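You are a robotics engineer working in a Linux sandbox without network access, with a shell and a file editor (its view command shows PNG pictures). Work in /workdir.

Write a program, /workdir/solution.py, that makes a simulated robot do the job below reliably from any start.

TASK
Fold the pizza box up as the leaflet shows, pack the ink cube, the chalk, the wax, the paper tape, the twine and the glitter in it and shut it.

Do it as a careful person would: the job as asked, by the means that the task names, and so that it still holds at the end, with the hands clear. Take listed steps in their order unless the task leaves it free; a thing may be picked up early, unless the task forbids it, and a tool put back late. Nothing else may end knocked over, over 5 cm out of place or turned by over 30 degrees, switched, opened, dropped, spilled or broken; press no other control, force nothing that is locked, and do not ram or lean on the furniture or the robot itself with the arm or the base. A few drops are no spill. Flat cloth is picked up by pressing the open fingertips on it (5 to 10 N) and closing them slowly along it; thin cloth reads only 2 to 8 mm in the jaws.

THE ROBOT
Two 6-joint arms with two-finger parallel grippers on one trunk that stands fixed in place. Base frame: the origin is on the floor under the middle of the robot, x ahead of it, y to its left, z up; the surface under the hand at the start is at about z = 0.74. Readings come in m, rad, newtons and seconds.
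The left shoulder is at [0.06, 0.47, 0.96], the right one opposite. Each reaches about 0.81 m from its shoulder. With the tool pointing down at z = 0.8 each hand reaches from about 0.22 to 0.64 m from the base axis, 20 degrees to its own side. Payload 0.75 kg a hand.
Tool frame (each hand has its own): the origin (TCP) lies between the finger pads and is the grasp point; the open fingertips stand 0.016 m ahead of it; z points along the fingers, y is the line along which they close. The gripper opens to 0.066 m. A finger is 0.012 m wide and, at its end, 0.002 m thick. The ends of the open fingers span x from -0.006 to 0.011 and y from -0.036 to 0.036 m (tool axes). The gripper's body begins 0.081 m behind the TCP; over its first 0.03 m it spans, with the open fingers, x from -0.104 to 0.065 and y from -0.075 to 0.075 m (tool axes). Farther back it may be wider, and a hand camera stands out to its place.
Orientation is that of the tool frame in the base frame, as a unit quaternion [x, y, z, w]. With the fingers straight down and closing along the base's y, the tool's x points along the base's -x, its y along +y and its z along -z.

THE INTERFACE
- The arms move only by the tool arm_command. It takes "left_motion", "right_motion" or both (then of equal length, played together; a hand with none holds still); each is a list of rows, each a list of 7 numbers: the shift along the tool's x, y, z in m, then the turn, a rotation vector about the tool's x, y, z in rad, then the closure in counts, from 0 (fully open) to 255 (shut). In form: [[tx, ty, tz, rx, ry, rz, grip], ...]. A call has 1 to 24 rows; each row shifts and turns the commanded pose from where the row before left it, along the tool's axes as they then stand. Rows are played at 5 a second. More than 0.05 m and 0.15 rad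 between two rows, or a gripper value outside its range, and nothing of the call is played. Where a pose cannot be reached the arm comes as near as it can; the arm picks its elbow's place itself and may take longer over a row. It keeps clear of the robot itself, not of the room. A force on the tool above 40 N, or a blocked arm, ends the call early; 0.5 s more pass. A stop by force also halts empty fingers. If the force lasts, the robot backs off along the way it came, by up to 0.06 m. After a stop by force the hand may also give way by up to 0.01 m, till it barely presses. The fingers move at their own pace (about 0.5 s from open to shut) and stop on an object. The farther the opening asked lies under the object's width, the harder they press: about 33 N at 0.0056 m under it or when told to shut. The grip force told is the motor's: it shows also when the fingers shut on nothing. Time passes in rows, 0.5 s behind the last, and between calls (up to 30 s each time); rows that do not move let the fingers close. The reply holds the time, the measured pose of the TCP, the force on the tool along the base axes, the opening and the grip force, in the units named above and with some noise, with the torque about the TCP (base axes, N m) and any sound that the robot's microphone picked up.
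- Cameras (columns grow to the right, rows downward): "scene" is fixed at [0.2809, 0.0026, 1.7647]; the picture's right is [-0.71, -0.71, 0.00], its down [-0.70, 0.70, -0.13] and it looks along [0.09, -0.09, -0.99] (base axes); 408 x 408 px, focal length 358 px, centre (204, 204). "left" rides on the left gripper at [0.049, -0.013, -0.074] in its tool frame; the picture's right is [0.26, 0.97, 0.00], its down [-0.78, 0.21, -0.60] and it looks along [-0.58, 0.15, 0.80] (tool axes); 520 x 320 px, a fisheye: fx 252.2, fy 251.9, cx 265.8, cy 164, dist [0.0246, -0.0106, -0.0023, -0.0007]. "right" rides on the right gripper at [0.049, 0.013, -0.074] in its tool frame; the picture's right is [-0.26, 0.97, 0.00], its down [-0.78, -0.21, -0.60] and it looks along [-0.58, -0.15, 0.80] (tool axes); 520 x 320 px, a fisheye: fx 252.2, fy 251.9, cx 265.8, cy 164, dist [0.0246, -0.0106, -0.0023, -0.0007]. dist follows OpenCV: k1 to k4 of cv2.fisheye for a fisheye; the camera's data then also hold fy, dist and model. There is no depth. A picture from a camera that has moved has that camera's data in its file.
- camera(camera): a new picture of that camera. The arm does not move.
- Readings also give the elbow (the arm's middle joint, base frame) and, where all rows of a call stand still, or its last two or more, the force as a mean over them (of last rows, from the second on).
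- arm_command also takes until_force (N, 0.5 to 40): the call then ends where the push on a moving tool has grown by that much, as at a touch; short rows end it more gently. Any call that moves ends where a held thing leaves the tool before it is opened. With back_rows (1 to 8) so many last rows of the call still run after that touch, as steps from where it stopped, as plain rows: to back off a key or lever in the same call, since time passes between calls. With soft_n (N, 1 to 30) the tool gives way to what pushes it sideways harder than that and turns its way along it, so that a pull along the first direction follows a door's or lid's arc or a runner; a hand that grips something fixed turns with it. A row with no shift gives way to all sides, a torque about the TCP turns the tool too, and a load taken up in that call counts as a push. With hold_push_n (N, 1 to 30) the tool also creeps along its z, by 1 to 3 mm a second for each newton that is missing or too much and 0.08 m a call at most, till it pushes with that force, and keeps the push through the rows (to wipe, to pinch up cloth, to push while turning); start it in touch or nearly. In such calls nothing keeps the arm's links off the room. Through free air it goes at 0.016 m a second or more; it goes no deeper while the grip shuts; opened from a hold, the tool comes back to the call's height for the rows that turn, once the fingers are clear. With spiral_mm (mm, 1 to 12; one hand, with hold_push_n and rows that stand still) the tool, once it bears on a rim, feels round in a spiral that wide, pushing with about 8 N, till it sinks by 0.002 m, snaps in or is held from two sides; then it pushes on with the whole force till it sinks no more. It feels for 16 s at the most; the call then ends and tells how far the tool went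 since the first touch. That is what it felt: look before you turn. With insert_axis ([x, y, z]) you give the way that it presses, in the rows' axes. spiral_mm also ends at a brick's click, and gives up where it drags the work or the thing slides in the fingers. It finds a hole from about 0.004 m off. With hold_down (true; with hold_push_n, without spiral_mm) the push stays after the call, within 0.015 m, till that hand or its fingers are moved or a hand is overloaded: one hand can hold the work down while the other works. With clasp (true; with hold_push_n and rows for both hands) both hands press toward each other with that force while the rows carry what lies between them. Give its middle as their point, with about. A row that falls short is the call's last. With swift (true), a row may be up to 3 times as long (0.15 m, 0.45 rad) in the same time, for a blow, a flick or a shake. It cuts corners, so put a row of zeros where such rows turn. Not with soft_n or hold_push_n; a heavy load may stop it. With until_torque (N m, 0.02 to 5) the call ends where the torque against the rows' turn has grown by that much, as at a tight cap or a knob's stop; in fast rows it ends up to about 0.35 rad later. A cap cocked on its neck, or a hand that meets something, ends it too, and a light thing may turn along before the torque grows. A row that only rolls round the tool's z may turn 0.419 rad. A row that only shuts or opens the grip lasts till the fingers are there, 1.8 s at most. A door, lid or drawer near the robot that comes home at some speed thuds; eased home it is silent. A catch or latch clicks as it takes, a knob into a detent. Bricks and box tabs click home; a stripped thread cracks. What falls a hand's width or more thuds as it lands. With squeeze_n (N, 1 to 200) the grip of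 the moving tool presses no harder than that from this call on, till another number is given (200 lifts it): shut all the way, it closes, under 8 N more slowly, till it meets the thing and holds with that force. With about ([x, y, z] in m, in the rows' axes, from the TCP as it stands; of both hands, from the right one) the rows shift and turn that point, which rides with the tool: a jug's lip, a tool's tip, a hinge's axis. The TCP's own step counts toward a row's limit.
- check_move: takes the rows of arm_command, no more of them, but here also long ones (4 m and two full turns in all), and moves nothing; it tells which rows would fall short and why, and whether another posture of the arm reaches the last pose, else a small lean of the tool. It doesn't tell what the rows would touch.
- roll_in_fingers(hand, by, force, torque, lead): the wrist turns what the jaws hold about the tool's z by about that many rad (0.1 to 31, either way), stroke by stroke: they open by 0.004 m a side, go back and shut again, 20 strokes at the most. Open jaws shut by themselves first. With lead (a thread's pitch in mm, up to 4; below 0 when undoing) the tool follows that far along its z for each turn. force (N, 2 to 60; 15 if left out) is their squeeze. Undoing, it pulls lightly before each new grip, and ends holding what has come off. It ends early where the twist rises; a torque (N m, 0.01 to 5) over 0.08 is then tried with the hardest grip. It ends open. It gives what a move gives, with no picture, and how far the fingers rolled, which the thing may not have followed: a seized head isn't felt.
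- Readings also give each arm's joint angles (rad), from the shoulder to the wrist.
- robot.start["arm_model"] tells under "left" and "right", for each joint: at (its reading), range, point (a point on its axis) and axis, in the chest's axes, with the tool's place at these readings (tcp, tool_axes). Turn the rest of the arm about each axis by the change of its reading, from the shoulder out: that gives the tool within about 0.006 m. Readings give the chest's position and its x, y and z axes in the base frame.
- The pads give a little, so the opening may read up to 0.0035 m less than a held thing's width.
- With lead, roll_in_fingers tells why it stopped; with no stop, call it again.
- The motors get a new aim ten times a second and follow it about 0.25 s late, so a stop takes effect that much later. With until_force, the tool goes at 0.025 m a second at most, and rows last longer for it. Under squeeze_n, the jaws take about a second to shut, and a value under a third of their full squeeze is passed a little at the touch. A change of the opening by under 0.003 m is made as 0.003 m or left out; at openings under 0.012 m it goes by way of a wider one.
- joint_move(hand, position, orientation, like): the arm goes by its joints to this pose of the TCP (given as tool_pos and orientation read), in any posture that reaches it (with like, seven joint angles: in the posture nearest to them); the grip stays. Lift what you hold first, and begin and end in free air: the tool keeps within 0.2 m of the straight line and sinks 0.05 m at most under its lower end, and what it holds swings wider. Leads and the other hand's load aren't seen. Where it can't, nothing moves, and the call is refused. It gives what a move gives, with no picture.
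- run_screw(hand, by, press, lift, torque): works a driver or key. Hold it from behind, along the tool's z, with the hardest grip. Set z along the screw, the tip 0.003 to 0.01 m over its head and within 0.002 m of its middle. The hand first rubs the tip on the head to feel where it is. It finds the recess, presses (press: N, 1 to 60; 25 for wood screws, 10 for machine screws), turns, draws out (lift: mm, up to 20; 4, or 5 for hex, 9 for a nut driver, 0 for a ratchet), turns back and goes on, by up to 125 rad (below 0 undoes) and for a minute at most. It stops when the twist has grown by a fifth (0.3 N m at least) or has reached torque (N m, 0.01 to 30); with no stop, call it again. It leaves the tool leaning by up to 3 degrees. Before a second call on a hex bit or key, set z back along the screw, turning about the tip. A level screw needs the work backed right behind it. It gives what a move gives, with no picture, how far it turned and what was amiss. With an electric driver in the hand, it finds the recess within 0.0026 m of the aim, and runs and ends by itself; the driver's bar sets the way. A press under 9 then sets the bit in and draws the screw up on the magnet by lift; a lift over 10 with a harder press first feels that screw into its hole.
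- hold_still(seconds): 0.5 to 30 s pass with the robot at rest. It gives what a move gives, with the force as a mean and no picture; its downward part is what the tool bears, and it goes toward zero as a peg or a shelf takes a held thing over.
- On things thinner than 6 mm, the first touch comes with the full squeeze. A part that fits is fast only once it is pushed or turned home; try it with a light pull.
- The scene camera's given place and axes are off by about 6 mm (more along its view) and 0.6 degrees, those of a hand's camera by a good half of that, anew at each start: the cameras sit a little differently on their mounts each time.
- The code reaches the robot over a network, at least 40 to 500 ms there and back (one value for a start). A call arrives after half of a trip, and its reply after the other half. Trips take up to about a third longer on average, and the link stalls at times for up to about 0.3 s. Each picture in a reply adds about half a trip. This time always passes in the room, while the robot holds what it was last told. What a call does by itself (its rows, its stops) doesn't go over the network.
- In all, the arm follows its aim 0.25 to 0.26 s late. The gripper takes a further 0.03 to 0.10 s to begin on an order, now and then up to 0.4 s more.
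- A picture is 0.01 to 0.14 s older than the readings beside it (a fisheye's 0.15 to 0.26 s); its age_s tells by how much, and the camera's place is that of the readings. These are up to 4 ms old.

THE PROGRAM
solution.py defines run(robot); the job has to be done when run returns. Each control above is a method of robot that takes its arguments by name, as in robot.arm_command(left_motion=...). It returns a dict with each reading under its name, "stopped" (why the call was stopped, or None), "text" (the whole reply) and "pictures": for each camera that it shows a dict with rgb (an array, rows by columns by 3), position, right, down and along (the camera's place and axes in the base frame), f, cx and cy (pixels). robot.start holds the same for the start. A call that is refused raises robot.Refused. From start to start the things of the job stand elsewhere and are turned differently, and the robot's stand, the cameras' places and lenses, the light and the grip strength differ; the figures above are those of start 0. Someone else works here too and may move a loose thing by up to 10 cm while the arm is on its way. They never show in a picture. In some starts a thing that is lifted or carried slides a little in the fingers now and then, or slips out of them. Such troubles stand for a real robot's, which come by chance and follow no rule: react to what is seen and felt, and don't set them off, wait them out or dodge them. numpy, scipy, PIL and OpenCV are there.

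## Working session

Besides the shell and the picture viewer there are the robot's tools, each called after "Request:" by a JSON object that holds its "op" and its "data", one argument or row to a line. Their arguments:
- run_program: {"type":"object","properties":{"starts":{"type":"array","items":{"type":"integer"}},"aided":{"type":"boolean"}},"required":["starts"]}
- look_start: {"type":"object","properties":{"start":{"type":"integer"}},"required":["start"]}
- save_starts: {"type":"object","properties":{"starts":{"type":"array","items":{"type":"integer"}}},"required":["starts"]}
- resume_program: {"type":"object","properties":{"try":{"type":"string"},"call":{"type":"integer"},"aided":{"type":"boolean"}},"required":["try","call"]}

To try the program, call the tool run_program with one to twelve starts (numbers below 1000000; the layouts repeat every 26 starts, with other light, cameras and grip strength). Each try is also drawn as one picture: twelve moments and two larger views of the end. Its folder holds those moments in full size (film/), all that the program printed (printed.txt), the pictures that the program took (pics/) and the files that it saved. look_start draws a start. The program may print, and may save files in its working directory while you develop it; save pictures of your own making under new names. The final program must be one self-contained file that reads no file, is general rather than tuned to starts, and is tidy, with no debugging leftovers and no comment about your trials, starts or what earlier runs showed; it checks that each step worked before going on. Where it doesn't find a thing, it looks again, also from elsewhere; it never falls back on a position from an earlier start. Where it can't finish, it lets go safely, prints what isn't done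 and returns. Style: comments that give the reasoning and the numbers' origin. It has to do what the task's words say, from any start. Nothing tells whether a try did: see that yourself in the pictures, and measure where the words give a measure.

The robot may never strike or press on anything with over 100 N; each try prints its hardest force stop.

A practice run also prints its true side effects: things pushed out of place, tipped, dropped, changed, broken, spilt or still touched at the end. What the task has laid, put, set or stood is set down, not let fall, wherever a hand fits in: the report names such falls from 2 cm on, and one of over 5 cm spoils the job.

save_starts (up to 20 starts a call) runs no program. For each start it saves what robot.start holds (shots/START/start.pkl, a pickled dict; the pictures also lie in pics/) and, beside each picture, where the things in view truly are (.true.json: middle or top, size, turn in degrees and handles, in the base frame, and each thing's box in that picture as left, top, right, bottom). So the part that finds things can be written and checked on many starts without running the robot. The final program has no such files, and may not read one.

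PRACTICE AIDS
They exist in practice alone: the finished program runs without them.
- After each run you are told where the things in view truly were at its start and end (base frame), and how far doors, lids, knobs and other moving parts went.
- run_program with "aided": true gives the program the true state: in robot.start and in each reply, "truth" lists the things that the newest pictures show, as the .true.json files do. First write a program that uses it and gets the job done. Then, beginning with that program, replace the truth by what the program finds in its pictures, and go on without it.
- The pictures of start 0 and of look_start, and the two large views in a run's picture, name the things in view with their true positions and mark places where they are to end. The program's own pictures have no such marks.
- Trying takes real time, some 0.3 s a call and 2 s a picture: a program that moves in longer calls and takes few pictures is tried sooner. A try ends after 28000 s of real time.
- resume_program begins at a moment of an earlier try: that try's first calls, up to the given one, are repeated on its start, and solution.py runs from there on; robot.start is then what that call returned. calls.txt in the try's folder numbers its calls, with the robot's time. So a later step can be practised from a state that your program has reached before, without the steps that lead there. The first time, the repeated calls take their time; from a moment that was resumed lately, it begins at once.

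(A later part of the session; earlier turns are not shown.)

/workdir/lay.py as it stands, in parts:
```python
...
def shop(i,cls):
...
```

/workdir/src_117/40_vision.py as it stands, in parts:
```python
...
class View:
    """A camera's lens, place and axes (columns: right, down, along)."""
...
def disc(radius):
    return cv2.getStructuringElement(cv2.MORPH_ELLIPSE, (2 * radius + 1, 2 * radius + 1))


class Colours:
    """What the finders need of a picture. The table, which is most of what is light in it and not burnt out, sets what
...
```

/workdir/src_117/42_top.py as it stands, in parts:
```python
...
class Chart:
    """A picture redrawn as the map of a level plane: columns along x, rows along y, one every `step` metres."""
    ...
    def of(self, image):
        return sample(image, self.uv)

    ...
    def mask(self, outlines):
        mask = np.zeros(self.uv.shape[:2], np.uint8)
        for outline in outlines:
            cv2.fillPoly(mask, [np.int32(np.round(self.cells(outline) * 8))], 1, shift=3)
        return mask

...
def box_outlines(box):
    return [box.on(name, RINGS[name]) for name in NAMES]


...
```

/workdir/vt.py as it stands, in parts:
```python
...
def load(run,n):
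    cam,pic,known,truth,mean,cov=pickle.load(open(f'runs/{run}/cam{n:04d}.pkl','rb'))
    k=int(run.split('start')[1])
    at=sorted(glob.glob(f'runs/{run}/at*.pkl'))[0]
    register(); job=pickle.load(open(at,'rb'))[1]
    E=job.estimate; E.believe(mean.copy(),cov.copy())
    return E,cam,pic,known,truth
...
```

```bash
cd /workdir && cat src/60_strokes.py
```

```text
# ---------------------------------------------------------------- strokes

TIP_HALF = 5.2 * MM                  # half the width of a fingertip's edge
HOLD = 28.0                          # N; with less the push on an edge slides the box


def astride(crease, lean, sideways, flip):
    """Tool axes with one finger beyond the other as seen from the crease. The tips lean toward the crease by `lean`
    and along it by `sideways` degrees; `flip` (1 or -1) picks the side on which the camera rides."""
    y = flip * crease.out
    upright = np.array([np.cross(y, -crease.up), y, -crease.up]).T
    return about(crease.axis, -lean) @ about(crease.out, sideways) @ upright


def one_finger(crease, R, width, tip, outer=1, push=None):
    """The aim that puts the lowest part of the outer (1) or inner (-1) fingertip's pad at a point."""
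    finger = R[:, 1] * np.sign(R[:, 1] @ crease.out) * outer * width / 2
    corner = -R[:, 0] * TIP_HALF * np.clip(R[:, 0] @ crease.up / 0.1, -1, 1)
    return Aim(tip - finger - corner, R, width, push)


def holds(box, arm, spots, force=HOLD):
    """Ways (price, aims) to press a level panel down with the shut fingertips, at one of the spots (price, panel, x, y)."""
    options = []
    spots = [(price, box.on(panel, [x * MM, y * MM, 0]) + UP * CARD / 2) for price, panel, x, y in spots]
    away = bearing(spots[0][1] - arm.chain.shoulder)
    for lean, swerve, roll in product((15, 28, 42), (-35, 0, 35), (0, 90, -90, 180)):
        R = attitude(away + swerve, lean, away + swerve + roll)
        lowest = (finger_points(0.0) @ R.T)[:, 2].min()
        for price, spot in spots:
            aim = Aim(spot - UP * lowest, R, 0.0, -force * UP)
            options.append((price + abs(lean - 22) / 400 + abs(swerve) / 1000 + abs(roll) / 2000, [backed(aim, 0.06), aim]))
    return options


def on_flank(point, heading, lean, roll, inward, force):
    """Aims that press the flank of the shut fingers on the top of a wall. Fingertips would dig into the card."""
    R = attitude(heading, lean, heading + roll)
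    flank = finger_points(0.0, 0.015, 2)[1::2] @ R.T
    aim = Aim(point - flank[np.argmin(flank @ (UP + 0.3 * inward))], R, 0.0, force * (0.15 * inward - UP))
    return [raised(aim, 0.02), aim]


def stages(aim, nodes, count):
    """For each leg between rows of arguments to `aim`, so many aims along it."""
    return [[aim(*node) for node in np.linspace(a, b, count + 1)[1:]] for a, b in zip(nodes, nodes[1:])]


class Stroke:
    """A way for one hand to bend the crease `name` to the angle `end`, touching only the panels `touches`.
    outline(box) gives a few aims that span the room it needs, the first of them in free air."""

    def __init__(self, arm, name, end, station=0, sideways=0, flip=1, price=0.0):
        """`station` is the hand's place along the crease (mm); for `sideways` and `flip` see astride."""
        self.arm, self.name, self.end, self.touches = arm, name, end, carried_by(name)
        self.station, self.sideways, self.flip, self.price = station, sideways, flip, price

    @classmethod
    def options(cls, arms, name, end, stations):
        return [cls(arm, name, end, station, sideways, flip, abs(sideways) / 150 + abs(station - stations[0]) / 300)
                for arm, station, sideways, flip in product(arms, stations, (0, -15, 15, -30, 30), (1, -1))]

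    @property
    def manner(self):
        return type(self), self.name, self.arm.name, self.sideways, self.flip

    def card(self, box):
        """Points of the card that stand off the table at some time of the stroke."""
        bends = np.linspace(box.angles[self.name], self.end, 5)
        return np.vstack([box.standing()] + [box.bent({self.name: a}).standing(carried_by(self.name)) for a in bends])

    def helps(self, box, other):
        """For each job of the other hand: its options, the card that is in its way, the working hand's aims meanwhile."""
        spots = [spot for spot in self.hold_spots() if depth_in(spot[1], spot[2:]) >= 12]
        return [(holds(box, other, spots), self.card(box), self.outline(box))]

    def hazards(self, box):
        """Obstacles for the other hand where this one may get to unbidden."""
        return []


class FlapStroke(Stroke):
    """Raises a flap that lies on the table and bends it over, with the pad of one open finger. No fingertip gets under
    card that lies flat: the pad first lifts the cut edge by friction till the crease keeps a little of the bend."""

    LEAN = 6            # degrees; with 25 the edge slips off the pad
    LIFT = 22           # degrees; some 8 of them stay
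    STOOD = 60          # degrees; by here the edge slides freely on the pad

    @property
    def length(self):
        """From the crease to the cut edge, in mm."""
        return WALL if self.name.startswith("side") else 31

    def hand(self, crease, degrees, tip, push):
        """The idle finger stays over the card; as the flap rises it can come in and make room for the other hand."""
        width = np.interp(degrees, [40, 80], [OPEN, 0.024])
        return one_finger(crease, astride(crease, self.LEAN, self.sideways, self.flip), width, tip, push=push)

    def grip(self, degrees):
        """The push (N) on the cut edge that friction needs. A shorter flap is the stiffer lever, and the higher it
        stands the more of the push lifts it."""
        return 18 * (WALL / self.length) ** 0.4 * np.interp(degrees, [10, 22], [1, 0.7])

    def force(self, degrees):
        """The push (N) behind the flap that bends it on; with more the finger would run over it."""
        return np.interp(degrees, [20, 60, 90], [14, 9, 7]) * (WALL / self.length) ** 0.5

    def on_edge(self, box, degrees, force=0.0, off=0.0, lift=0.0):
        """The fingertip against the cut edge, or `off` metres clear of it, pushing toward the crease and lifting."""
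        crease = Crease(box, self.name)
        way = crease.way(degrees)
        tip = crease.face(self.station, self.length, degrees) + off * way
        return self.hand(crease, degrees, tip, lift * crease.way(degrees + 90) - force * way)

    def behind(self, box, degrees, force=0.0, off=0.0):
        """The finger behind the flap. Its edge slides up the pad as it rises; past upright the tip pushes its face."""
        crease = Crease(box, self.name)
        edge = crease.face(self.station, self.length, degrees)
        depth = min((0.27 * self.length + abs(self.sideways) / 15 * (degrees > 55)) * MM, edge[2] - TABLE_Z)
        inward = crease.way(max(degrees, 90) + 90)
        tip = edge - depth * crease.way(max(degrees, 90 - self.LEAN)) - off * inward
        return self.hand(crease, degrees, tip, force * inward)

    def tip(self, crease, now):
        return now.p - one_finger(crease, now.R, now.width, np.zeros(3)).p

    def reach(self, box, now):
        """How far (m) the fingertip is out from the crease."""
        crease = Crease(box, self.name)
        return (self.tip(crease, now) - crease.origin) @ crease.out

    def bent(self, box, now):
        """The flap's angle by where the fingertip behind it has got to."""
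        crease = Crease(box, self.name)
        return crease.angle(self.tip(crease, now))

    def lifted(self, box, now):
        """While lifting: the flap's angle by the fingertip's height, and how far (m) that has run on toward the crease."""
        crease = Crease(box, self.name)
        tip = self.tip(crease, now) - crease.origin
        angle = np.arcsin(np.clip((tip @ crease.up + 0.0005) / (self.length * MM), -1, 1))
        return np.degrees(angle), self.length * MM * np.cos(angle) - tip @ crease.out

    def hold_spots(self):
        """Off the line of the push the box would turn, and far from the crease it would tip."""
        parent, point, axis, _ = PANELS[self.name]
        along, inward = np.abs(axis), np.array([axis[1], -axis[0]])
        return [(abs(aside) / 80 + (deep - 70) / 200, parent, *(point + (self.station + aside) * along + deep * inward))
                for aside in (0, -20, 20) for deep in (75, 95, 115)]

    def hazards(self, box):
        """A flap may flip up while it is lifted; the hand then runs on by as much as its joints have yielded."""
        end = self.arm.run_on(self.on_edge(box, 20, self.grip(20), lift=8))
        return [Obstacle(arm_points(self.arm, [end]), 0.03, -0.04, weight=4)]

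    def outline(self, box):
        start = self.behind(box, box.angles[self.name], off=0.004)
        return [raised(start, 0.04), start, self.on_edge(box, 5, self.grip(5))] + [self.behind(box, a) for a in np.linspace(45, self.end, 4)]


class EarStroke(Stroke):
    """Pinches an ear and turns it about its crease. A mere push would tip the limp side over instead, till the ear's
    corner digs into the floor."""

    RADIUS, HEIGHT = 35, 23              # mm of the fingertips from the ear's crease and from the side's

    def __init__(self, arm, name, end, upright, flip):
        """The side is kept at `upright` degrees meanwhile: the more it leans out, the farther the hand reaches."""
        super().__init__(arm, name, end, flip=flip, price=(86 - upright) / 40)
        self.upright, self.side, self.sign = upright, PANELS[name][0], 1 if name[-1] == "+" else -1
        self.touches = [name, self.side]

    @classmethod
    def options(cls, arms, name, end):
        return [cls(arm, name, end, upright, flip) for arm, upright, flip in product(arms, (86, 78, 70), (1, -1))]

    def aim(self, box, degrees, width=0.0, upright=None):
        crease = Crease(box.bent({self.side: upright or self.upright}), self.name)
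        y, z = self.flip * crease.way(degrees + 90), -self.sign * crease.along
        tip = crease.origin + (self.RADIUS * crease.way(degrees) - (HALF_Y + self.HEIGHT) * z) * MM
        return Aim(tip, np.array([np.cross(y, z), y, z]).T, width)

    def hold_spots(self):
        return [(abs(x) / 300 + y / 500, "floor", x, -self.sign * y) for x in (0, -25, 25) for y in (5, 35)]

    def outline(self, box):
        start = self.aim(box, box.angles[self.name], OPEN)
        return ([raised(start, 0.04), start._replace(width=0.04)] + [self.aim(box, a) for a in np.linspace(30, self.end, 5)]
                + [self.last(box)])

    def last(self, box):
        """A crease stays anywhere within some 8 degrees of its rest, so the side is left as upright as it will stay."""
        return self.aim(box, 90, upright=89)


class FrontStroke(FlapStroke):
    """Raises the front wall by the inner wall's edge. Of the three creases in a row the one that is bent furthest
    first gives for good. That has to be the wall top's, so the finger keeps low and pushes the edge inward; the idle
    fingertip then presses the front wall back on the table."""

    LIFT, length = 28, 83
    # The front wall's angle, the bend above it, how far the tip is below the edge (mm), and the push (N).
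    BREAK = np.array([(2, 2, 4, 9), (8, 14, 4, 10), (12, 28, 4, 11), (12, 55, 7, 7.5)])
    # Then the finger takes a deeper hold and follows the wall's own arc. With a bend over 90 only the top would give.
    RAISE = np.array([(2, 35, 20, 4), (16, 58, 20, 5), (45, 60, 20, 5), (85, 60, 20, 5)])

    def against(self, box, wall, bend, depth, force=0.0, off=0.0):
        crease = Crease(box, "front")
        edge = Crease(box.bent({"front": wall}), "top").face(self.station, 44, bend)
        depth = min((depth + abs(self.sideways) / 15) * MM, edge[2] - TABLE_Z)
        inward = crease.way(max(wall + bend, 90) + 90)
        tip = edge - depth * crease.way(max(wall + bend, 90 - self.LEAN)) - off * inward
        width = np.interp(wall + bend, [40, 100], [OPEN, 0.036])
        return one_finger(crease, astride(crease, self.LEAN, self.sideways, self.flip), width, tip, push=force * inward)

    def pinning(self, box, height, down=0.0):
        """The outer pad against the edge, and the inner fingertip so many mm over the middle of the front wall."""
        crease = Crease(box, "front")
        R = astride(crease, self.LEAN, self.sideways, self.flip)
        tip = crease.face(self.station, 24, 0) + height * MM * UP
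        return one_finger(crease, R, 0.024, tip, outer=-1, push=-4 * crease.out - down * UP)

    def outline(self, box):
        start = self.against(box, *self.BREAK[0, :3], off=0.006)
        return ([raised(start, 0.04), start, self.on_edge(box, 5, self.grip(5)), self.pinning(box, 4)]
                + [self.against(box, *node) for node in self.RAISE[1:]])


class RollStroke(Stroke):
    """Rolls the wall top and the inner wall over. One fingertip bends them while the other comes down outside the
    front wall, so that in the end the doubled wall stands between the pads. The other hand then presses its ridge."""

    # Angles of front wall, wall top and inner wall; the fingertip's distance from the inner wall's crease and the
    # outer pad's gap to the wall (mm); the push (N) across the inner wall.
    PATH = np.array([(86, 52, 10, 30, 12, 4),        # upright first, or the inner wall would drag the ears in
                     (89, 70, 15, 32, 10, 6),
                     (89, 85, 35, 33, 7, 7),         # the inner wall breaks over the ears and sweeps them back
                     (89, 88, 62, 33, 4, 4)])        # here the tabs come to stand on the floor
    # To pass on to their slots they have to lift the wall top. A plain pinch locks; so the hand rocks about the wall's
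    # upper corner meanwhile, and the inner pad drags the inner wall up. Lean, depth of the tips (mm), opening (m):
    ROCK = np.array([(-15, 24, 0.031), (2, 24, 0.010)])
    PASSED = 0.0068, 0.0105                          # m between the pads; three layers of card read 0.008 to 0.009
    LATCH = 31                                       # N; the tabs click at about this push
    SHUT = 90, 60, 120

    @classmethod
    def options(cls, arms, price=0.0):
        strokes = [cls(arm, "front", 90, station * arm.side, sideways * arm.side, flip, price + abs(sideways - 15) / 100 + (55 - station) / 200)
                   for arm, station, sideways, flip in product(arms, (45, 55), (5, 15, 25), (1, -1))]
        for stroke in strokes:
            stroke.touches += ["front ear+", "front ear-"]
        return strokes

    def aim(self, box, wall, top, bend, radius, gap, force=0.0, off=0.0):
        crease, inner = Crease(box, "front"), Crease(box.bent({"front": wall, "top": top}), "inner")
        outward, total = inner.way(bend - 90), wall + top + bend
        # Leaning, the outer finger reaches lower than the inner one.
        R = astride(crease, np.interp(total, [100, 150, 200, 245], [5, 25, 25, 0]), self.sideways, self.flip)
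        tip = inner.face(self.station, radius, bend) + (off + np.interp(total, [150, 200], [0.002, 0])) * outward
        # The outer pad meets the wall at its upper corner or with its tip.
        corner, jaws, normal = crease.face(self.station, WALL, wall) - tip, self.flip * R[:, 1], crease.way(wall - 90)
        width = max(corner @ jaws, corner @ normal / (jaws @ normal)) + gap * MM
        width = np.clip(width * np.interp(total, [115, 145], [0, 1]), 0, OPEN)
        return one_finger(crease, R, width, tip, outer=-1, push=-force * outward)

    def pinch(self, box, lean, depth, opening):
        """The outer pad on the wall's upper corner."""
        crease = Crease(box, "front")
        R = astride(crease, lean, self.sideways, self.flip)
        return one_finger(crease, R, opening, crease.face(self.station, WALL, 90) - depth * MM * crease.way(90 - lean))

    def legs(self, box, count):
        """The roll in legs of so many aims; the first is only its start."""
        path = np.vstack([(*(box.angles[name] for name in carried_by("front")), *self.PATH[0, 3:5], 0), self.PATH])
        return [[self.aim(box, *path[0], off=0.016)]] + stages(partial(self.aim, box), path, count)

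    def hold_spots(self):
        return [(abs(y - self.station) / 300 + x / 300, "floor", x, y) for x in (10, 35) for y in range(-60, 61, 30)]

    def helps(self, box, other):
        presses = [(y / 500 + (60 - lean) / 100 + abs(across - 50) / 300,
                    on_flank(box.at(-63, y * other.side, 45.5), box.yaw - (90 - across) * other.side, lean, roll, box.axes[:, 0], self.LATCH))
                   for y, lean, across, roll in product((20, 35, 50), (50, 55, 60), (35, 50, 65), (90, -90))]
        return super().helps(box, other) + [(presses, box.standing(carried_by("back")), [self.pinch(box, *self.ROCK[1])])]

    def outline(self, box):
        ends = [leg[-1] for leg in self.legs(box, 1)[:-1]]
        return [raised(ends[0], 0.04)] + ends + [self.pinch(box, *node) for node in self.ROCK]


class LimpRollStroke(RollStroke):
    """The roll after a go that has failed. The creases may then be too limp to draw the wall up, and their angles are
    hard to see. So the inner fingertip sweeps over all places where the inner wall can be, and the outer finger raises
    the front wall and stays on it."""

    # The inner fingertip before the front crease and above it (mm), the lean, and the opening (mm).
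    SWEEP = np.array([(62, 52, 10, 0), (24, 54, 22, 22), (-17, 49, 27, 66), (-28, 49, 27, 48), (-30, 46, 27, 35)])

    def sweeping(self, box, before, above, lean, opening):
        crease = Crease(box, "front")
        tip = crease.origin + (self.station * crease.along + before * crease.out + above * crease.up) * MM
        return one_finger(crease, astride(crease, lean, self.sideways, self.flip), opening * MM, tip, outer=-1)

    def legs(self, box, count):
        inward = -2 * Crease(box, "front").out
        path = np.c_[self.PATH[1:, :3], [(27, -1, 3), (29, -1, 5), (31, 0, 4)]]
        legs = stages(partial(self.sweeping, box), self.SWEEP, count) + [[self.aim(box, *path[0])]] + stages(partial(self.aim, box), path, count)
        return [[self.sweeping(box, *self.SWEEP[0])]] + [
            [aim._replace(push=inward + (0 if aim.push is None else aim.push[2]) * UP) for aim in leg] for leg in legs]


class BackStroke(Stroke):
    """Raises the back wall, with the lid in line with it, by pinching a wing. The wing turns between the pads."""

    HEIGHT, OVERLAP = 22, 9                        # mm: the pivot off the lid, and the tips beyond it

    @classmethod
    def options(cls, arms, end):
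        return [cls(arm, "back", end, 160, lean, flip, lean / 200) for arm, lean, flip in product(arms, (0, 15, 30), (1, -1))]

    def aim(self, box, degrees, width=0.0):
        bent, wing = box.bent({"back": degrees}), "wing" + self.arm.mark
        crease = Crease(bent, wing)
        pivot = crease.origin + (self.station * crease.along + self.HEIGHT * crease.way(bent.angles[wing])) * MM
        R = astride(Crease(box.bent({"back": 0}), wing), 0, 0, self.flip)
        R = about(Crease(box, "back").axis, np.interp(degrees, [0, 90], [self.sideways, 44])) @ R
        return Aim(pivot + R[:, 2] * self.OVERLAP * MM, R, width)

    def hold_spots(self):
        return [(abs(x - 10) / 300 + y / 300, "floor", x, -self.arm.side * y) for x in (-20, 0, 20) for y in (25, 45)]

    def outline(self, box):
        start = self.aim(box, box.angles["back"], 0.03)
        return [raised(start._replace(width=OPEN), 0.04), start] + [self.aim(box, a) for a in np.linspace(30, self.end, 4)]


class LidStroke(Stroke):
    """Pushes the lid shut from behind with the far finger, while the near one tucks the flap in. The other hand holds
    the box down by a side wall at first, and stands behind the back wall during the tuck."""

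    LENGTH, DEPTH = 129, 25                        # mm: the lid, and the far fingertip below its edge
    BENT = 108                                     # degrees; from 100 on the flap's edge clears the inner wall
    JAWS = 57                                      # mm; opening them fully then frees the flap
    RADIUS = JAWS * np.tan(np.radians(BENT - 90)) - 2        # mm of the near fingertip below the flap's crease
    LOWERED, TUCKED = 66, 80                       # the lid's angles; at 75 the flap's edge is level with the wall top
    # The tuck, as arguments of jig: the near pad closes in and bends the flap, and the lid sinks.
    TUCK = np.array([(LOWERED, 34, 0, 1.5), (LOWERED, 16, 1.5, 1.5), (LOWERED, 6, 3, 1.5), (LOWERED, 0, 6, 1),
                     (LOWERED + 2, 0, 12, 1), (74, 0, 12, 1.5), (TUCKED, 0, 12, 2.5), (TUCKED, 0, 3, 3)])
    # The rest, as arguments of on_lid. The hand rolls on the far fingertip: were that to slide, it would drag the box.
    CLOSE = np.array([(TUCKED, -8, 70, 3), (82, 0, 69, 4), (86, 6, 69, 5), (90, 10, 69, 7), (93, 10, 69, 11)])

    def aim(self, box, wall, bend, force=0.0, off=0.0):
        """The far fingertip on the lid. The hand leans more and more, which keeps the near one above the flap."""
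        crease, total = Crease(box, "back"), wall + bend
        edge = Crease(box.bent({"back": wall}), "lid").face(self.station, self.LENGTH, bend)
        inward = crease.way(max(total, 90) + 90)
        tip = edge - self.DEPTH * MM * crease.way(max(total, 84)) - off * inward
        R = astride(crease, np.interp(total, [110, 145], [6, 22]), self.sideways, self.flip)
        return one_finger(crease, R, OPEN, tip, push=force * inward)

    def jig(self, box, bend, short=0.0, along=0.0, down=1.0):
        """The far fingertip on the lid and the near pad flat on the bent flap, or `short` mm before it. Once the pad
        touches the flap's root it sets the flap's angle, however hard it pushes along the lid (N)."""
        crease, bent = Crease(box, "back"), box.bent({"back": 90, "lid": bend})
        forward = crease.way(90 + bend)
        near = Crease(bent, "flap").face(self.station, self.RADIUS, self.BENT) + short * MM * forward
        R = astride(crease, 180 - bend - self.BENT, self.sideways, self.flip)
        width = np.interp(short, [16, 34], [self.JAWS * MM, OPEN])
        return one_finger(crease, R, width, near, outer=-1, push=down * crease.way(180 + bend) - along * forward)

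    def on_lid(self, box, bend, lean, radius, force):
        """The far fingertip on the lid, so many mm from its crease."""
        crease = Crease(box, "back")
        tip = Crease(box.bent({"back": 90}), "lid").face(self.station, radius, bend)
        return one_finger(crease, astride(crease, lean, self.sideways, self.flip), OPEN, tip, push=force * crease.way(180 + bend))

    def helps(self, box, other):
        inward, behind = -other.side * box.axes[:, 1], box.axes[:, 0]
        downs = [((60 - lean) / 100 + abs(swerve) / 300,
                  on_flank(box.at(-25, other.side * 85, 40.5), bearing(inward) + swerve, lean, roll, inward, 14))
                 for lean, swerve, roll in product((50, 55, 60), (-30, -15, 0, 15, 30), (90, -90))]
        stops = []
        for lean, back in product((15, 30, 45), (0, 90, 180, 270)):
            R = attitude(bearing(inward), lean, box.yaw + back)
            fingers = finger_points(0.0, 0.04, 11) @ R.T
            nearest = (fingers[fingers[:, 2] < 0.019] @ behind).min()
            stop = Aim(box.at(70.5, self.station, 26) - nearest * behind, R, 0.0)
            clear = stop._replace(p=stop.p + 0.012 * behind)
            stops.append((lean / 300, [raised(clear, 0.04), clear, stop]))
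        upright, outline = box.bent({"back": 90}), self.outline(box)
        return [(downs, np.vstack([upright.bent({"lid": a}).standing(self.touches) for a in (0, 15, 30, 45)]), outline[:5]),
                (stops, np.zeros((0, 3)), outline[5:])]

    def outline(self, box):
        start = self.aim(box, box.angles["back"], box.angles["lid"], off=0.015)
        return ([raised(start, 0.05), start] + [self.aim(box, 90, a) for a in (0, 22, 45, self.LOWERED)]
                + [self.jig(box, *self.TUCK[0]), self.jig(box, self.TUCKED), self.on_lid(box, *self.CLOSE[-1])])


def side_grips(box, arm):
    """Ways (price, aim) to pinch the side wall that is nearer to an arm."""
    crease, angle = Crease(box, "side" + arm.mark), box.angles["side" + arm.mark]
    return [(abs(station) / 300 + abs(sideways) / 150,
             Aim(crease.origin + (station * crease.along + 24 * crease.way(angle)) * MM, astride(crease, 90 - angle, sideways, flip), 0.03))
            for station, sideways, flip in product((0, -30, 30), (0, -15, 15, -30, 30), (1, -1))]
```

```bash
cd /workdir && sed -n 1,64p src/80_fold.py; ./seg.sh 117_start1039 211 232 | cut -c1-210;  ./seg.sh 117_start1039 310 332 | cut -c1-210; ./seg.sh 117_start57 223 243 | cut -c1-210
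```

```text
# ---------------------------------------------------------------- folding

KEPT = 0.57                              # the share of its greatest bend that a crease keeps, as measured
FRONT = carried_by("front")
# The states in which the front wall and the lid come to rest. Others would look much the same from above.
RAISED = states({"front": range(0, 61, 4), "top": range(0, 31, 6), "inner": [2]})
UNROLLED = states({"front": range(46, 59, 4), "top": range(20, 61, 8), "inner": range(0, 71, 10)})
OPENED = states({"back": range(0, 70, 2)})
ROLLED = [dict.fromkeys(FRONT, 89)]
UNSHUT = states({"back": range(35, 66, 5), "lid": range(0, 67, 6), "flap": [66]})
SHUT = states({"back": (84, 89), "lid": range(80, 97, 4), "flap": [88]})


class Folder(Planner):
    """The steps of the leaflet. Each crease is bent well past its place, kept there for two seconds and eased back."""

    def __init__(self, robot):
        super().__init__(robot)
        self.more = dict.fromkeys(CREASES, 0.0)          # degrees to bend further where a crease has kept too little
        self.rolled = False                              # whether a go at the roll has been begun

    def catch_edge(self, stroke):
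        """Press a fingertip against the cut edge of a flap that lies flat. Gives the flap's angle that the height of
        the fingertip suggests while that is on the table."""
        arm, box = stroke.arm, self.box
        beside = stroke.on_edge(box, 0, off=0.004)
        down = line(arm.goal, raised(beside, 0.008), 0.02) + line(raised(beside, 0.008), beside, 0.003)
        across = [beside] * 2 + [stroke.on_edge(box, 0, off=0.002)] + [stroke.on_edge(box, 0, f) for f in (0, 3, 6, 8)]
        across += [stroke.on_edge(box, 2, f) for f in np.linspace(10, stroke.grip(0), 3)]
        # The fingertip bears on the table with 4 N till it has the edge, so that it cannot ride over the card.
        across = [aim._replace(push=aim.push - 4 * UP) for aim in across]
        self.push(arm, down + across[:5])
        level, _ = stroke.lifted(box, arm.now)
        self.push(arm, across[5:])
        return np.clip(level, -5, 5)

    def lift_edge(self, stroke):
        """Lift a flat flap by its cut edge and lay it down again. Each aim starts from where the finger truly is: one
        that ran ahead would make the soft arm ease its push on the edge. Tells how far the flap followed the finger,
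        and whether it then got away: the edge can slip off the pad, and the flap can flip up."""
        arm, box, lift = stroke.arm, self.box, 0.0
        level = self.catch_edge(stroke)
        angle, run_on = stroke.lifted(box, arm.now)
        lost = run_on > 0.02                             # more than the belief's error: the finger rode over the card
        for _ in range(24):
            if lost or angle - level >= stroke.LIFT:
                break
            arm.set_out(stroke.on_edge(box, angle - 6, off=-run_on))
            self.push(arm, [stroke.on_edge(box, angle + 3, stroke.grip(angle - level), -run_on, lift)] * 2)
            rise, further = stroke.lifted(box, arm.now)
            lost = abs(further - run_on) > 0.006 or rise > angle + 12
            if not lost:
                angle, run_on, lift = rise, further, np.clip(lift + 0.7 * (angle + 3 - rise), 0, 18)
        if lost:
            self.push(arm, [Aim(arm.now.p + UP * 0.005, arm.goal.R, OPEN)])
        else:
            back = zip(np.linspace(angle, 10, 4), np.linspace(1, 0.3, 4) * stroke.grip(angle))
            self.push(arm, [stroke.on_edge(box, a, f, -run_on) for a, f in back] + [stroke.on_edge(box, 10, off=0.004)])
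        self.hands.move(arm, raised(stroke.on_edge(box, 0, off=0.004), 0.04 + 0.01 * lost), rest=1)
        self.estimate.loosen(0.006, 4)
        return angle - level, lost

[211] look r True 0.92 err [-0.4 2.3 0.3] 0.3s
 [212] catch_edge r [-125 -16 3] lag [-6 -1 -0] F [-9 -10 8] o 66 l [43 -15 3] lag [-0 0 -1] F [11 -9 24] o 0 | [-0.4 2.3 0.3]
 [213] catch_edge r [-119 -15 5] lag [0 -0 -1] F [-6 -6 -9] o 66 l [43 -15 3] lag [-0 -0 -1] F [12 -1 24] o 0 | [-0.4 2.3 0.3]
 [214] lift_edge r [-119 -15 8] lag [0 -0 -0] F [1 3 -9] o 66 l [43 -15 3] lag [-0 -0 -1] F [10 0 25] o 0 | front=3 [-0.4 2.3 0.3]
 [215] lift_edge r [-119 -15 12] lag [0 -0 1] F [-8 -6 -9] o 66 l [43 -15 3] lag [-0 -0 -0] F [12 1 23] o 0 | front=4 top=2 inner=2 [-0.4 2.3 0.3]
 [216] lift_edge r [-118 -15 16] lag [0 -0 0] F [-6 -7 -8] o 66 l [43 -15 3] lag [-0 -0 -0] F [10 1 25] o 0 | front=4 top=4 inner=4 [-0.4 1.3 0.3]
 [217] lift_edge r [-117 -15 19] lag [1 -1 0] F [-8 -9 -9] o 66 l [43 -15 3] lag [-0 0 -1] F [11 0 24] o 0 | front=5 top=6 inner=5 [-0.4 1.3 0.3]
 [218] lift_edge r [-117 -15 23] lag [0 -0 0] F [-8 -9 -8] o 66 l [43 -15 3] lag [-0 0 -1] F [12 1 24] o 0 | front=6 top=7 inner=6 [-0.4 1.3 0.3]
 [219] lift_edge r [-115 -15 27] lag [1 -0 2] F [-9 -10 -6] o 66 l [43 -15 3] lag [-0 0 -0] F [6 4 24] o 0 | front=8 top=9 inner=8 [-0.4 1.3 0.3]
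 [220] lift_edge r [-114 -15 30] lag [0 -0 -0] F [-6 -7 -8] o 66 l [43 -15 3] lag [-0 0 -1] F [11 -1 24] o 0 | front=10 top=9 inner=8 [-0.4 1.3 0.3]
 [221] lift_edge r [-112 -15 34] lag [1 -1 1] F [-6 -7 -6] o 66 l [43 -15 3] lag [-0 0 -1] F [8 1 24] o 0 | front=11 top=11 inner=10 [-0.4 1.3 0.3]
 [222] lift_edge r [-111 -15 37] lag [0 -0 1] F [-5 -5 -7] o 66 l [43 -15 3] lag [-0 0 -1] F [3 3 24] o 0 | front=13 top=12 inner=10 [-0.4 1.3 0.3]
 [223] lift_edge r [-102 -15 45] lag [8 0 6] F [-0 -0 -7] o 66 l [43 -15 3] lag [-0 0 -0] F [3 3 24] o 0 | [-0.4 1.3 0.3]
 [224] lift_edge r [-121 -16 20] lag [1 -1 1] F [8 7 -6] o 66 l [43 -15 3] lag [-0 1 -1] F [4 -3 24] o 0 | [0.6 1.3 0.3]
 [225] lift_edge r [-123 -16 45] lag [0 -1 2] F [2 2 -6] o 66 | [0.6 1.3 0.3]
[225] lifted 29 be-=85
[226] look r True 0.90 err [-0.2 2 0.3] front=0/-4 top=0/8 0.2s
 [228] push_over r [-92 -15 51] lag [7 0 5] F [-7 -8 1] o 54 l [42 -16 3] lag [-1 1 -1] F [1 4 25] o 0 | [-0.2 2 0.3]
 [229] raise_front r [-101 -15 38] lag [4 -1 3] F [2 2 4] o 24 l [42 -15 3] lag [-1 1 -1] F [-8 10 27] o 0 | [-0.2 2 0.3]
 [230] raise_front r [-104 -16 19] lag [1 -1 -1] F [2 2 3] o 24 l [42 -15 3] lag [-1 1 -1] F [-7 10 27] o 0 | [-0.2 2 0.3]
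 [231] raise_front r [-107 -16 4] lag [-2 -1 -1] F [-3 -4 13] o 25 l [43 -15 3] lag [-0 1 -1] F [-6 8 25] o 0 | [-0.2 2 0.3]
 [232] raise_front r [-106 -16 4] lag [-2 -1 -1] F [-4 -4 13] o 25 l [43 -15 3] lag [-0 1 -1] F [-2 4 24] o 0 | [-0.2 2 0.3]
[310] look r True 0.74 err [-0.4 2.2 0.5] inner=0/2 0.3s
 [311] catch_edge r [-123 3 4] lag [-4 -2 -0] F [-10 -11 9] o 66 l [44 -2 6] lag [-0 0 -1] F [7 -5 25] o 0 | [-0.4 2.2 0.5]
 [312] catch_edge r [-119 3 6] lag [0 -2 -2] F [-5 -5 -7] o 66 l [44 -2 6] lag [-0 -0 -1] F [10 1 26] o 0 | [-0.4 2.2 0.5]
 [313] lift_edge r [-119 3 8] lag [-0 -2 -1] F [3 2 -8] o 66 l [44 -2 6] lag [-0 -0 -1] F [17 -4 23] o 0 | front=2 [-0.4 2.2 0.5]
 [314] lift_edge r [-119 3 12] lag [0 -2 -0] F [2 0 -9] o 66 l [44 -2 6] lag [-0 -0 -0] F [17 -6 24] o 0 | front=3 top=2 [-0.4 2.2 0.5]
 [315] lift_edge r [-119 3 16] lag [0 -2 1] F [-5 -5 -8] o 66 l [44 -2 6] lag [-0 0 -0] F [9 4 22] o 0 | front=4 top=3 inner=3 [-0.4 2.2 0.5]
 [316] lift_edge r [-118 3 19] lag [1 -2 -0] F [-4 -6 -8] o 66 l [44 -2 6] lag [-0 0 -0] F [5 6 24] o 0 | front=5 top=5 inner=4 [-0.4 2.2 0.5]
 [317] lift_edge r [-117 2 23] lag [0 -3 0] F [-8 -8 -8] o 66 l [44 -2 6] lag [-0 0 -0] F [4 7 24] o 0 | front=6 top=7 inner=6 [-0.4 1.2 0.5]
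 [318] lift_edge r [-116 2 27] lag [1 -3 1] F [-8 -8 -7] o 66 l [44 -2 6] lag [-0 0 -0] F [4 7 24] o 0 | front=7 top=8 inner=7 [-0.4 1.2 0.5]
 [319] lift_edge r [-114 2 31] lag [1 -3 1] F [-8 -7 -7] o 66 l [44 -1 6] lag [-0 0 -0] F [2 9 25] o 0 | front=9 top=9 inner=8 [-0.4 1.2 0.5]
 [320] lift_edge r [-113 2 35] lag [1 -3 1] F [-6 -6 -7] o 66 l [44 -1 6] lag [-0 0 -0] F [11 -1 23] o 0 | front=12 top=10 inner=9 [-0.4 1.2 0.5]
 [321] lift_edge r [-111 3 38] lag [1 -3 1] F [-6 -6 -7] o 66 l [44 -1 6] lag [-0 0 -1] F [11 -1 24] o 0 | front=13 top=11 inner=10 [-0.4 1.2 0.5]
 [322] lift_edge r [-110 3 41] lag [1 -3 1] F [-6 -6 -8] o 66 l [44 -1 6] lag [-0 0 -1] F [6 2 25] o 0 | front=15 top=12 inner=10 [-0.4 1.2 0.5]
 [323] lift_edge r [-108 2 44] lag [1 -3 1] F [-6 -5 -6] o 66 l [44 -1 6] lag [-0 0 -1] F [5 3 25] o 0 | front=16 top=13 inner=12 [-0.4 1.2 0.5]
 [324] lift_edge r [-123 3 20] lag [-1 -2 0] F [8 8 -6] o 66 l [45 -1 6] lag [0 1 -1] F [-1 0 23] o 0 | front=2 [-0.4 1.2 0.5]
 [325] lift_edge r [-126 3 45] lag [-2 -2 -0] F [6 7 -6] o 66 | front=2 [-0.4 1.2 0.5]
[325] lifted 28 front=2 be-=85
[326] look r True 0.75 err [-1.2 1.3 0.6] front=2/-1 top=1/12 0.2s
 [328] push_over r [-95 3 49] lag [4 -2 4] F [-11 -11 4] o 53 l [45 -2 6] lag [-0 1 -1] F [12 -5 26] o 0 | front=13 top=46 inner=15 [-1.2 1.3 0.6]
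 [329] raise_front r [-103 3 39] lag [2 -2 2] F [0 -1 5] o 25 l [45 -1 6] lag [0 1 -1] F [5 -1 23] o 0 | front=10 top=58 inner=13 [-1.2 1.3 0.6]
 [330] raise_front r [-108 4 18] lag [-3 -1 -3] F [-4 -3 4] o 24 l [45 -1 6] lag [0 1 -1] F [6 -2 23] o 0 | front=7 top=52 inner=10 [-1.2 1.3 0.6]
 [331] raise_front r [-110 4 3] lag [-5 -1 -4] F [-2 -3 13] o 24 l [45 -1 6] lag [0 1 -1] F [6 -3 22] o 0 | top=54 inner=10 [-1.2 1.3 0.6]
 [332] raise_front r [-110 4 2] lag [-5 -1 -4] F [-1 -4 13] o 24 l [45 -1 6] lag [0 1 -1] F [-2 4 23] o 0 | top=54 inner=10 [-1.2 1.3 0.6]
[223] look r True 0.78 err [4.4 -2.5 -0.5] 0.2s
 [224] catch_edge r [-118 1 4] lag [1 1 0] F [-4 -6 4] o 66 l [46 -1 4] lag [0 0 -0] F [3 -3 25] o 0 | [4.4 -2.5 -0.5]
 [225] catch_edge r [-118 1 6] lag [1 1 -1] F [-6 -9 -8] o 66 l [47 -1 4] lag [0 0 -0] F [5 6 28] o 0 | [4.4 -2.5 -0.5]
 [226] lift_edge r [-117 1 9] lag [0 1 0] F [-2 -4 -9] o 66 l [47 -1 4] lag [0 0 -0] F [2 10 27] o 0 | front=3 [4.4 -2.5 -0.5]
 [227] lift_edge r [-117 1 12] lag [-0 1 -1] F [-4 -5 -9] o 66 l [47 -1 4] lag [0 0 -0] F [-0 11 24] o 0 | front=4 top=2 inner=2 [4.4 -2.5 -0.5]
 [228] lift_edge r [-117 1 14] lag [-0 1 -1] F [-6 -8 -8] o 66 l [47 -1 4] lag [1 0 -0] F [0 12 25] o 0 | front=4 top=4 inner=3 [4.4 -2.5 -0.5]
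 [229] lift_edge r [-116 1 18] lag [1 1 0] F [-7 -8 -8] o 66 l [47 -1 4] lag [1 0 -0] F [1 11 25] o 0 | front=4 top=7 inner=6 [4.4 -2.5 -0.5]
 [230] lift_edge r [-115 1 22] lag [0 1 1] F [-8 -11 -7] o 66 l [47 -1 4] lag [1 0 -0] F [6 6 22] o 0 | front=5 top=9 inner=8 [4.4 -2.5 -0.5]
 [231] lift_edge r [-114 1 26] lag [1 1 1] F [-8 -10 -5] o 66 l [47 -1 3] lag [1 0 -0] F [5 6 23] o 0 | front=5 top=11 inner=10 [4.4 -2.5 -0.5]
 [232] lift_edge r [-112 1 29] lag [0 1 1] F [-7 -10 -6] o 66 l [47 -1 3] lag [1 0 -0] F [5 6 23] o 0 | front=6 top=12 inner=11 [4.4 -2.5 -0.5]
 [233] lift_edge r [-111 1 32] lag [1 1 1] F [-7 -10 -5] o 66 l [47 -1 3] lag [1 0 -0] F [7 4 25] o 0 | front=7 top=14 inner=13 [4.4 -3.5 -0.5]
 [234] lift_edge r [-108 1 36] lag [2 1 2] F [-7 -11 -5] o 66 l [47 -1 3] lag [1 0 -0] F [3 6 24] o 0 | front=8 top=18 inner=14 [4.4 -3.5 -0.5]
 [235] lift_edge r [-102 1 42] lag [5 1 5] F [-6 -7 -3] o 66 l [47 -1 4] lag [1 0 -0] F [0 8 25] o 0 | front=6 top=32 inner=14 [4.4 -3.5 -0.5]
 [236] lift_edge r [-96 1 46] lag [6 1 6] F [-5 -5 -2] o 66 l [47 -1 3] lag [1 0 -0] F [6 3 22] o 0 | front=5 top=44 inner=14 [4.4 -3.5 -0.5]
 [237] lift_edge r [-120 1 20] lag [2 1 1] F [6 7 -6] o 66 l [47 -1 3] lag [0 0 -0] F [-3 3 25] o 0 | top=15 [4.4 -3.5 -0.5]
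 [238] lift_edge r [-121 1 45] lag [2 1 1] F [0 -0 -7] o 66 | top=15 [4.4 -3.5 -0.5]
[238] lifted 30 top=15 be-=86
[239] look r True 0.83 err [4.7 -2.8 -0.5] top=15/14 0.2s
 [241] push_over r [-93 -0 51] lag [6 -0 5] F [-7 -11 3] o 52 l [46 -1 3] lag [1 0 -0] F [6 2 24] o 0 | front=19 top=45 inner=11 [4.7 -1.8 -0.5]
 [242] raise_front r [-102 0 37] lag [2 0 2] F [-1 -1 6] o 24 l [46 -1 3] lag [0 0 -0] F [1 2 24] o 0 | front=14 top=56 inner=11 [4.7 -1.8 -0.5]
 [243] raise_front r [-106 1 17] lag [-1 1 -2] F [-1 -3 6] o 24 l [46 -1 3] lag [0 0 -0] F [2 3 25] o 0 | front=11 top=50 inner=8 [4.7 -1.8 -0.5]
```

```bash
cd /workdir && for r in 092 093 099 110 116 117; do for d in runs/${r}_*; do grep -v "^The box is" $d/printed.txt | sed "s/^/$(basename $d) /" | cut -c1-130; done; done; cat > /tmp/v.py <<'E'
import sys; sys.path.insert(0,'/workdir')
from lay import *
a,b=[pickle.load(open(f,'rb')) for f in sorted(glob.glob('runs/117_start57/cam*.pkl')) if 20<int(f[-8:-4])<31 and pickle.load(open(f,'rb'))[0]=='scene']
both=a[1]['rgb'],b[1]['rgb']
first, second = (cv2.erode(rgb.mean(-1), disc(3)) for rgb in both)
pic={**a[1],'rgb':np.where((first > 0.6 * second)[..., None], *both)}
C=Colours(pic,[]); v=View(pic); ref=shop(5,Workshop); known=box_outlines(ref.box)+ref.boards
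chart = Chart(v)
lines = cv2.morphologyEx(C.light, cv2.MORPH_BLACKHAT, disc(2)) / C.light
unknown = (cv2.dilate(chart.mask(known), disc(3)) == 0) & (chart.points[..., 0] > 0.5)
ink = unknown & (chart.of(lines * C.free) > 0.06)
im=chart.of(pic['rgb']); im2=im.copy(); im2[ink]=(0,0,255); im2[unknown&(chart.of(C.pink*C.free)>0.25)]=(0,255,0)
out=np.hstack([cv2.resize(pic['rgb'],(828,828)),cv2.resize(np.hstack([im,im2]),None,fx=1.3,fy=2)[:828]])
cv2.imwrite('odd4.png',out[...,::-1])
E
python3 /tmp/v.py
```

```text
092_start13 raise the front wall: not as it should be yet
092_start13 fold the lid's flap up: not as it should be yet
092_start13 fold the lid's flap up: not as it should be yet
092_start14 fold the right wing up: stopped in row 3 (right hand): the force on the tool passed its limit at 40 N (the readings ar
092_start16 fold the right side up: stopped in row 2 (left hand): the force on the tool passed its limit at 40 N (the readings are
092_start16 fold the left side up: stopped in row 4 (right hand): the force on the tool passed its limit at 40 N (the readings are
092_start16 roll the front wall over and lock it: stopped in row 2 (right hand): the force on the tool passed its limit at 40 N (t
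092_start18 raise the front wall: its edge slipped off the finger
092_start18 raise the front wall: its edge slipped off the finger
092_start18 raise the front wall: its edge slipped off the finger
092_start18 raise the front wall: its edge slipped off the finger
092_start18 raise the front wall: its edge slipped off the finger
092_start18 raise the front wall: its edge slipped off the finger
092_start18 Not done: raise the front wall; roll the front wall over and lock it; fold the right wing up; fold the left wing up; f
092_start8 fold the left wing up: stopped in row 1 (right hand): the force on the tool passed its limit at 40 N (the readings are 
093_start28 pack the ink cube: the box is not to be made out
093_start41 roll the front wall over and lock it: the right hand does not make out the box
093_start41 roll the front wall over and lock it: stopped in row 5 (left hand): the force on the tool passed its limit at 40 N (th
093_start41 roll the front wall over and lock it: stopped in row 3 (right hand): the force on the tool passed its limit at 40 N (t
093_start41 roll the front wall over and lock it: stopped in row 3 (right hand): the force on the tool passed its limit at 40 N (t
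093_start41 roll the front wall over and lock it: stopped in row 3 (right hand): the force on the tool passed its limit at 40 N (t
093_start41 roll the front wall over and lock it: stopped in row 4 (left hand): the force on the tool passed its limit at 40 N (th
093_start41 Not done: roll the front wall over and lock it; fold the left wing up; fold the right wing up; fold the lid's flap up;
093_start44 roll the front wall over and lock it: not as it should be yet
093_start44 roll the front wall over and lock it: stopped in row 4 (left hand): the force on the tool passed its limit at 40 N (th
093_start44 roll the front wall over and lock it: stopped in row 2 (right hand): the force on the tool passed its limit at 40 N (t
099_start41 fold the left wing up: stopped in row 3 (left hand): the force on the tool passed its limit at 40 N (the readings are 
099_start41 fold the left wing up: no free way for the right hand
099_start41 fold the left wing up: no free way for the right hand
099_start41 fold the left wing up: no free way for the right hand
099_start41 fold the left wing up: no free way for the right hand
099_start41 fold the left wing up: no free way for the right hand
099_start41 Not done: fold the left wing up; fold the right wing up; fold the lid's flap up; raise the back wall; make room for th
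099_start45 fold the right front ear in: no free way for the right hand
099_start45 fold the left wing up: stopped in row 2 (left hand): the force on the tool passed its limit at 40 N (the readings are 
099_start45 fold the right wing up: its edge slipped off the finger
099_start47 fold the right side up: stopped in row 4 (left hand): the force on the tool passed its limit at 40 N (the readings are
099_start49 pack the ink cube: a finger has landed on it
099_start49 pack the wax: the box is not to be made out
099_start50 raise the front wall: not as it should be yet
110_start54 fold the right back ear in: stopped in row 5 (left hand): the force on the tool passed its limit at 40 N (the readings
110_start57 find the box and the things: the box is not to be seen
110_start57 find the box and the things: the box is not to be seen
110_start57 find the box and the things: the box is not to be seen
110_start57 find the box and the things: the box is not to be seen
110_start57 find the box and the things: the box is not to be seen
110_start57 find the box and the things: the box is not to be seen
110_start57 Not done: fold the left side up; fold the right side up; fold the left front ear in; fold the left back ear in; fold t
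110_start59 fold the left wing up: not as it should be yet
116_start62 fold the left side up: stopped in row 16 (right hand): the force on the tool passed its limit at 40 N (the readings ar
116_start63 pack the twine: it is no longer there
116_start66 pack the chalk: stopped in row 11 (left hand): the held thing left the tool
116_start67 fold the left wing up: its edge slipped off the finger
116_start67 fold the left wing up: its edge slipped off the finger
116_start68 fold the right wing up: not as it should be yet
116_start68 pack the chalk: it is no longer there
116_start70 roll the front wall over and lock it: the hands have no room for it
116_start70 roll the front wall over and lock it: the hands have no room for it
116_start70 roll the front wall over and lock it: the hands have no room for it
116_start71 fold the left wing up: not as it should be yet
116_start73 fold the left wing up: its edge slipped off the finger
117_start1039 raise the front wall: not as it should be yet
117_start1039 raise the front wall: not as it should be yet
117_start1068 fold the lid's flap up: not as it should be yet
117_start57 roll the front wall over and lock it: the hands have no room for it
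117_start57 roll the front wall over and lock it: the hands have no room for it
117_start62 pack the ink cube: it is no longer there
117_start67 fold the left wing up: not as it should be yet
117_start70 pack the wax: it is no longer there
```

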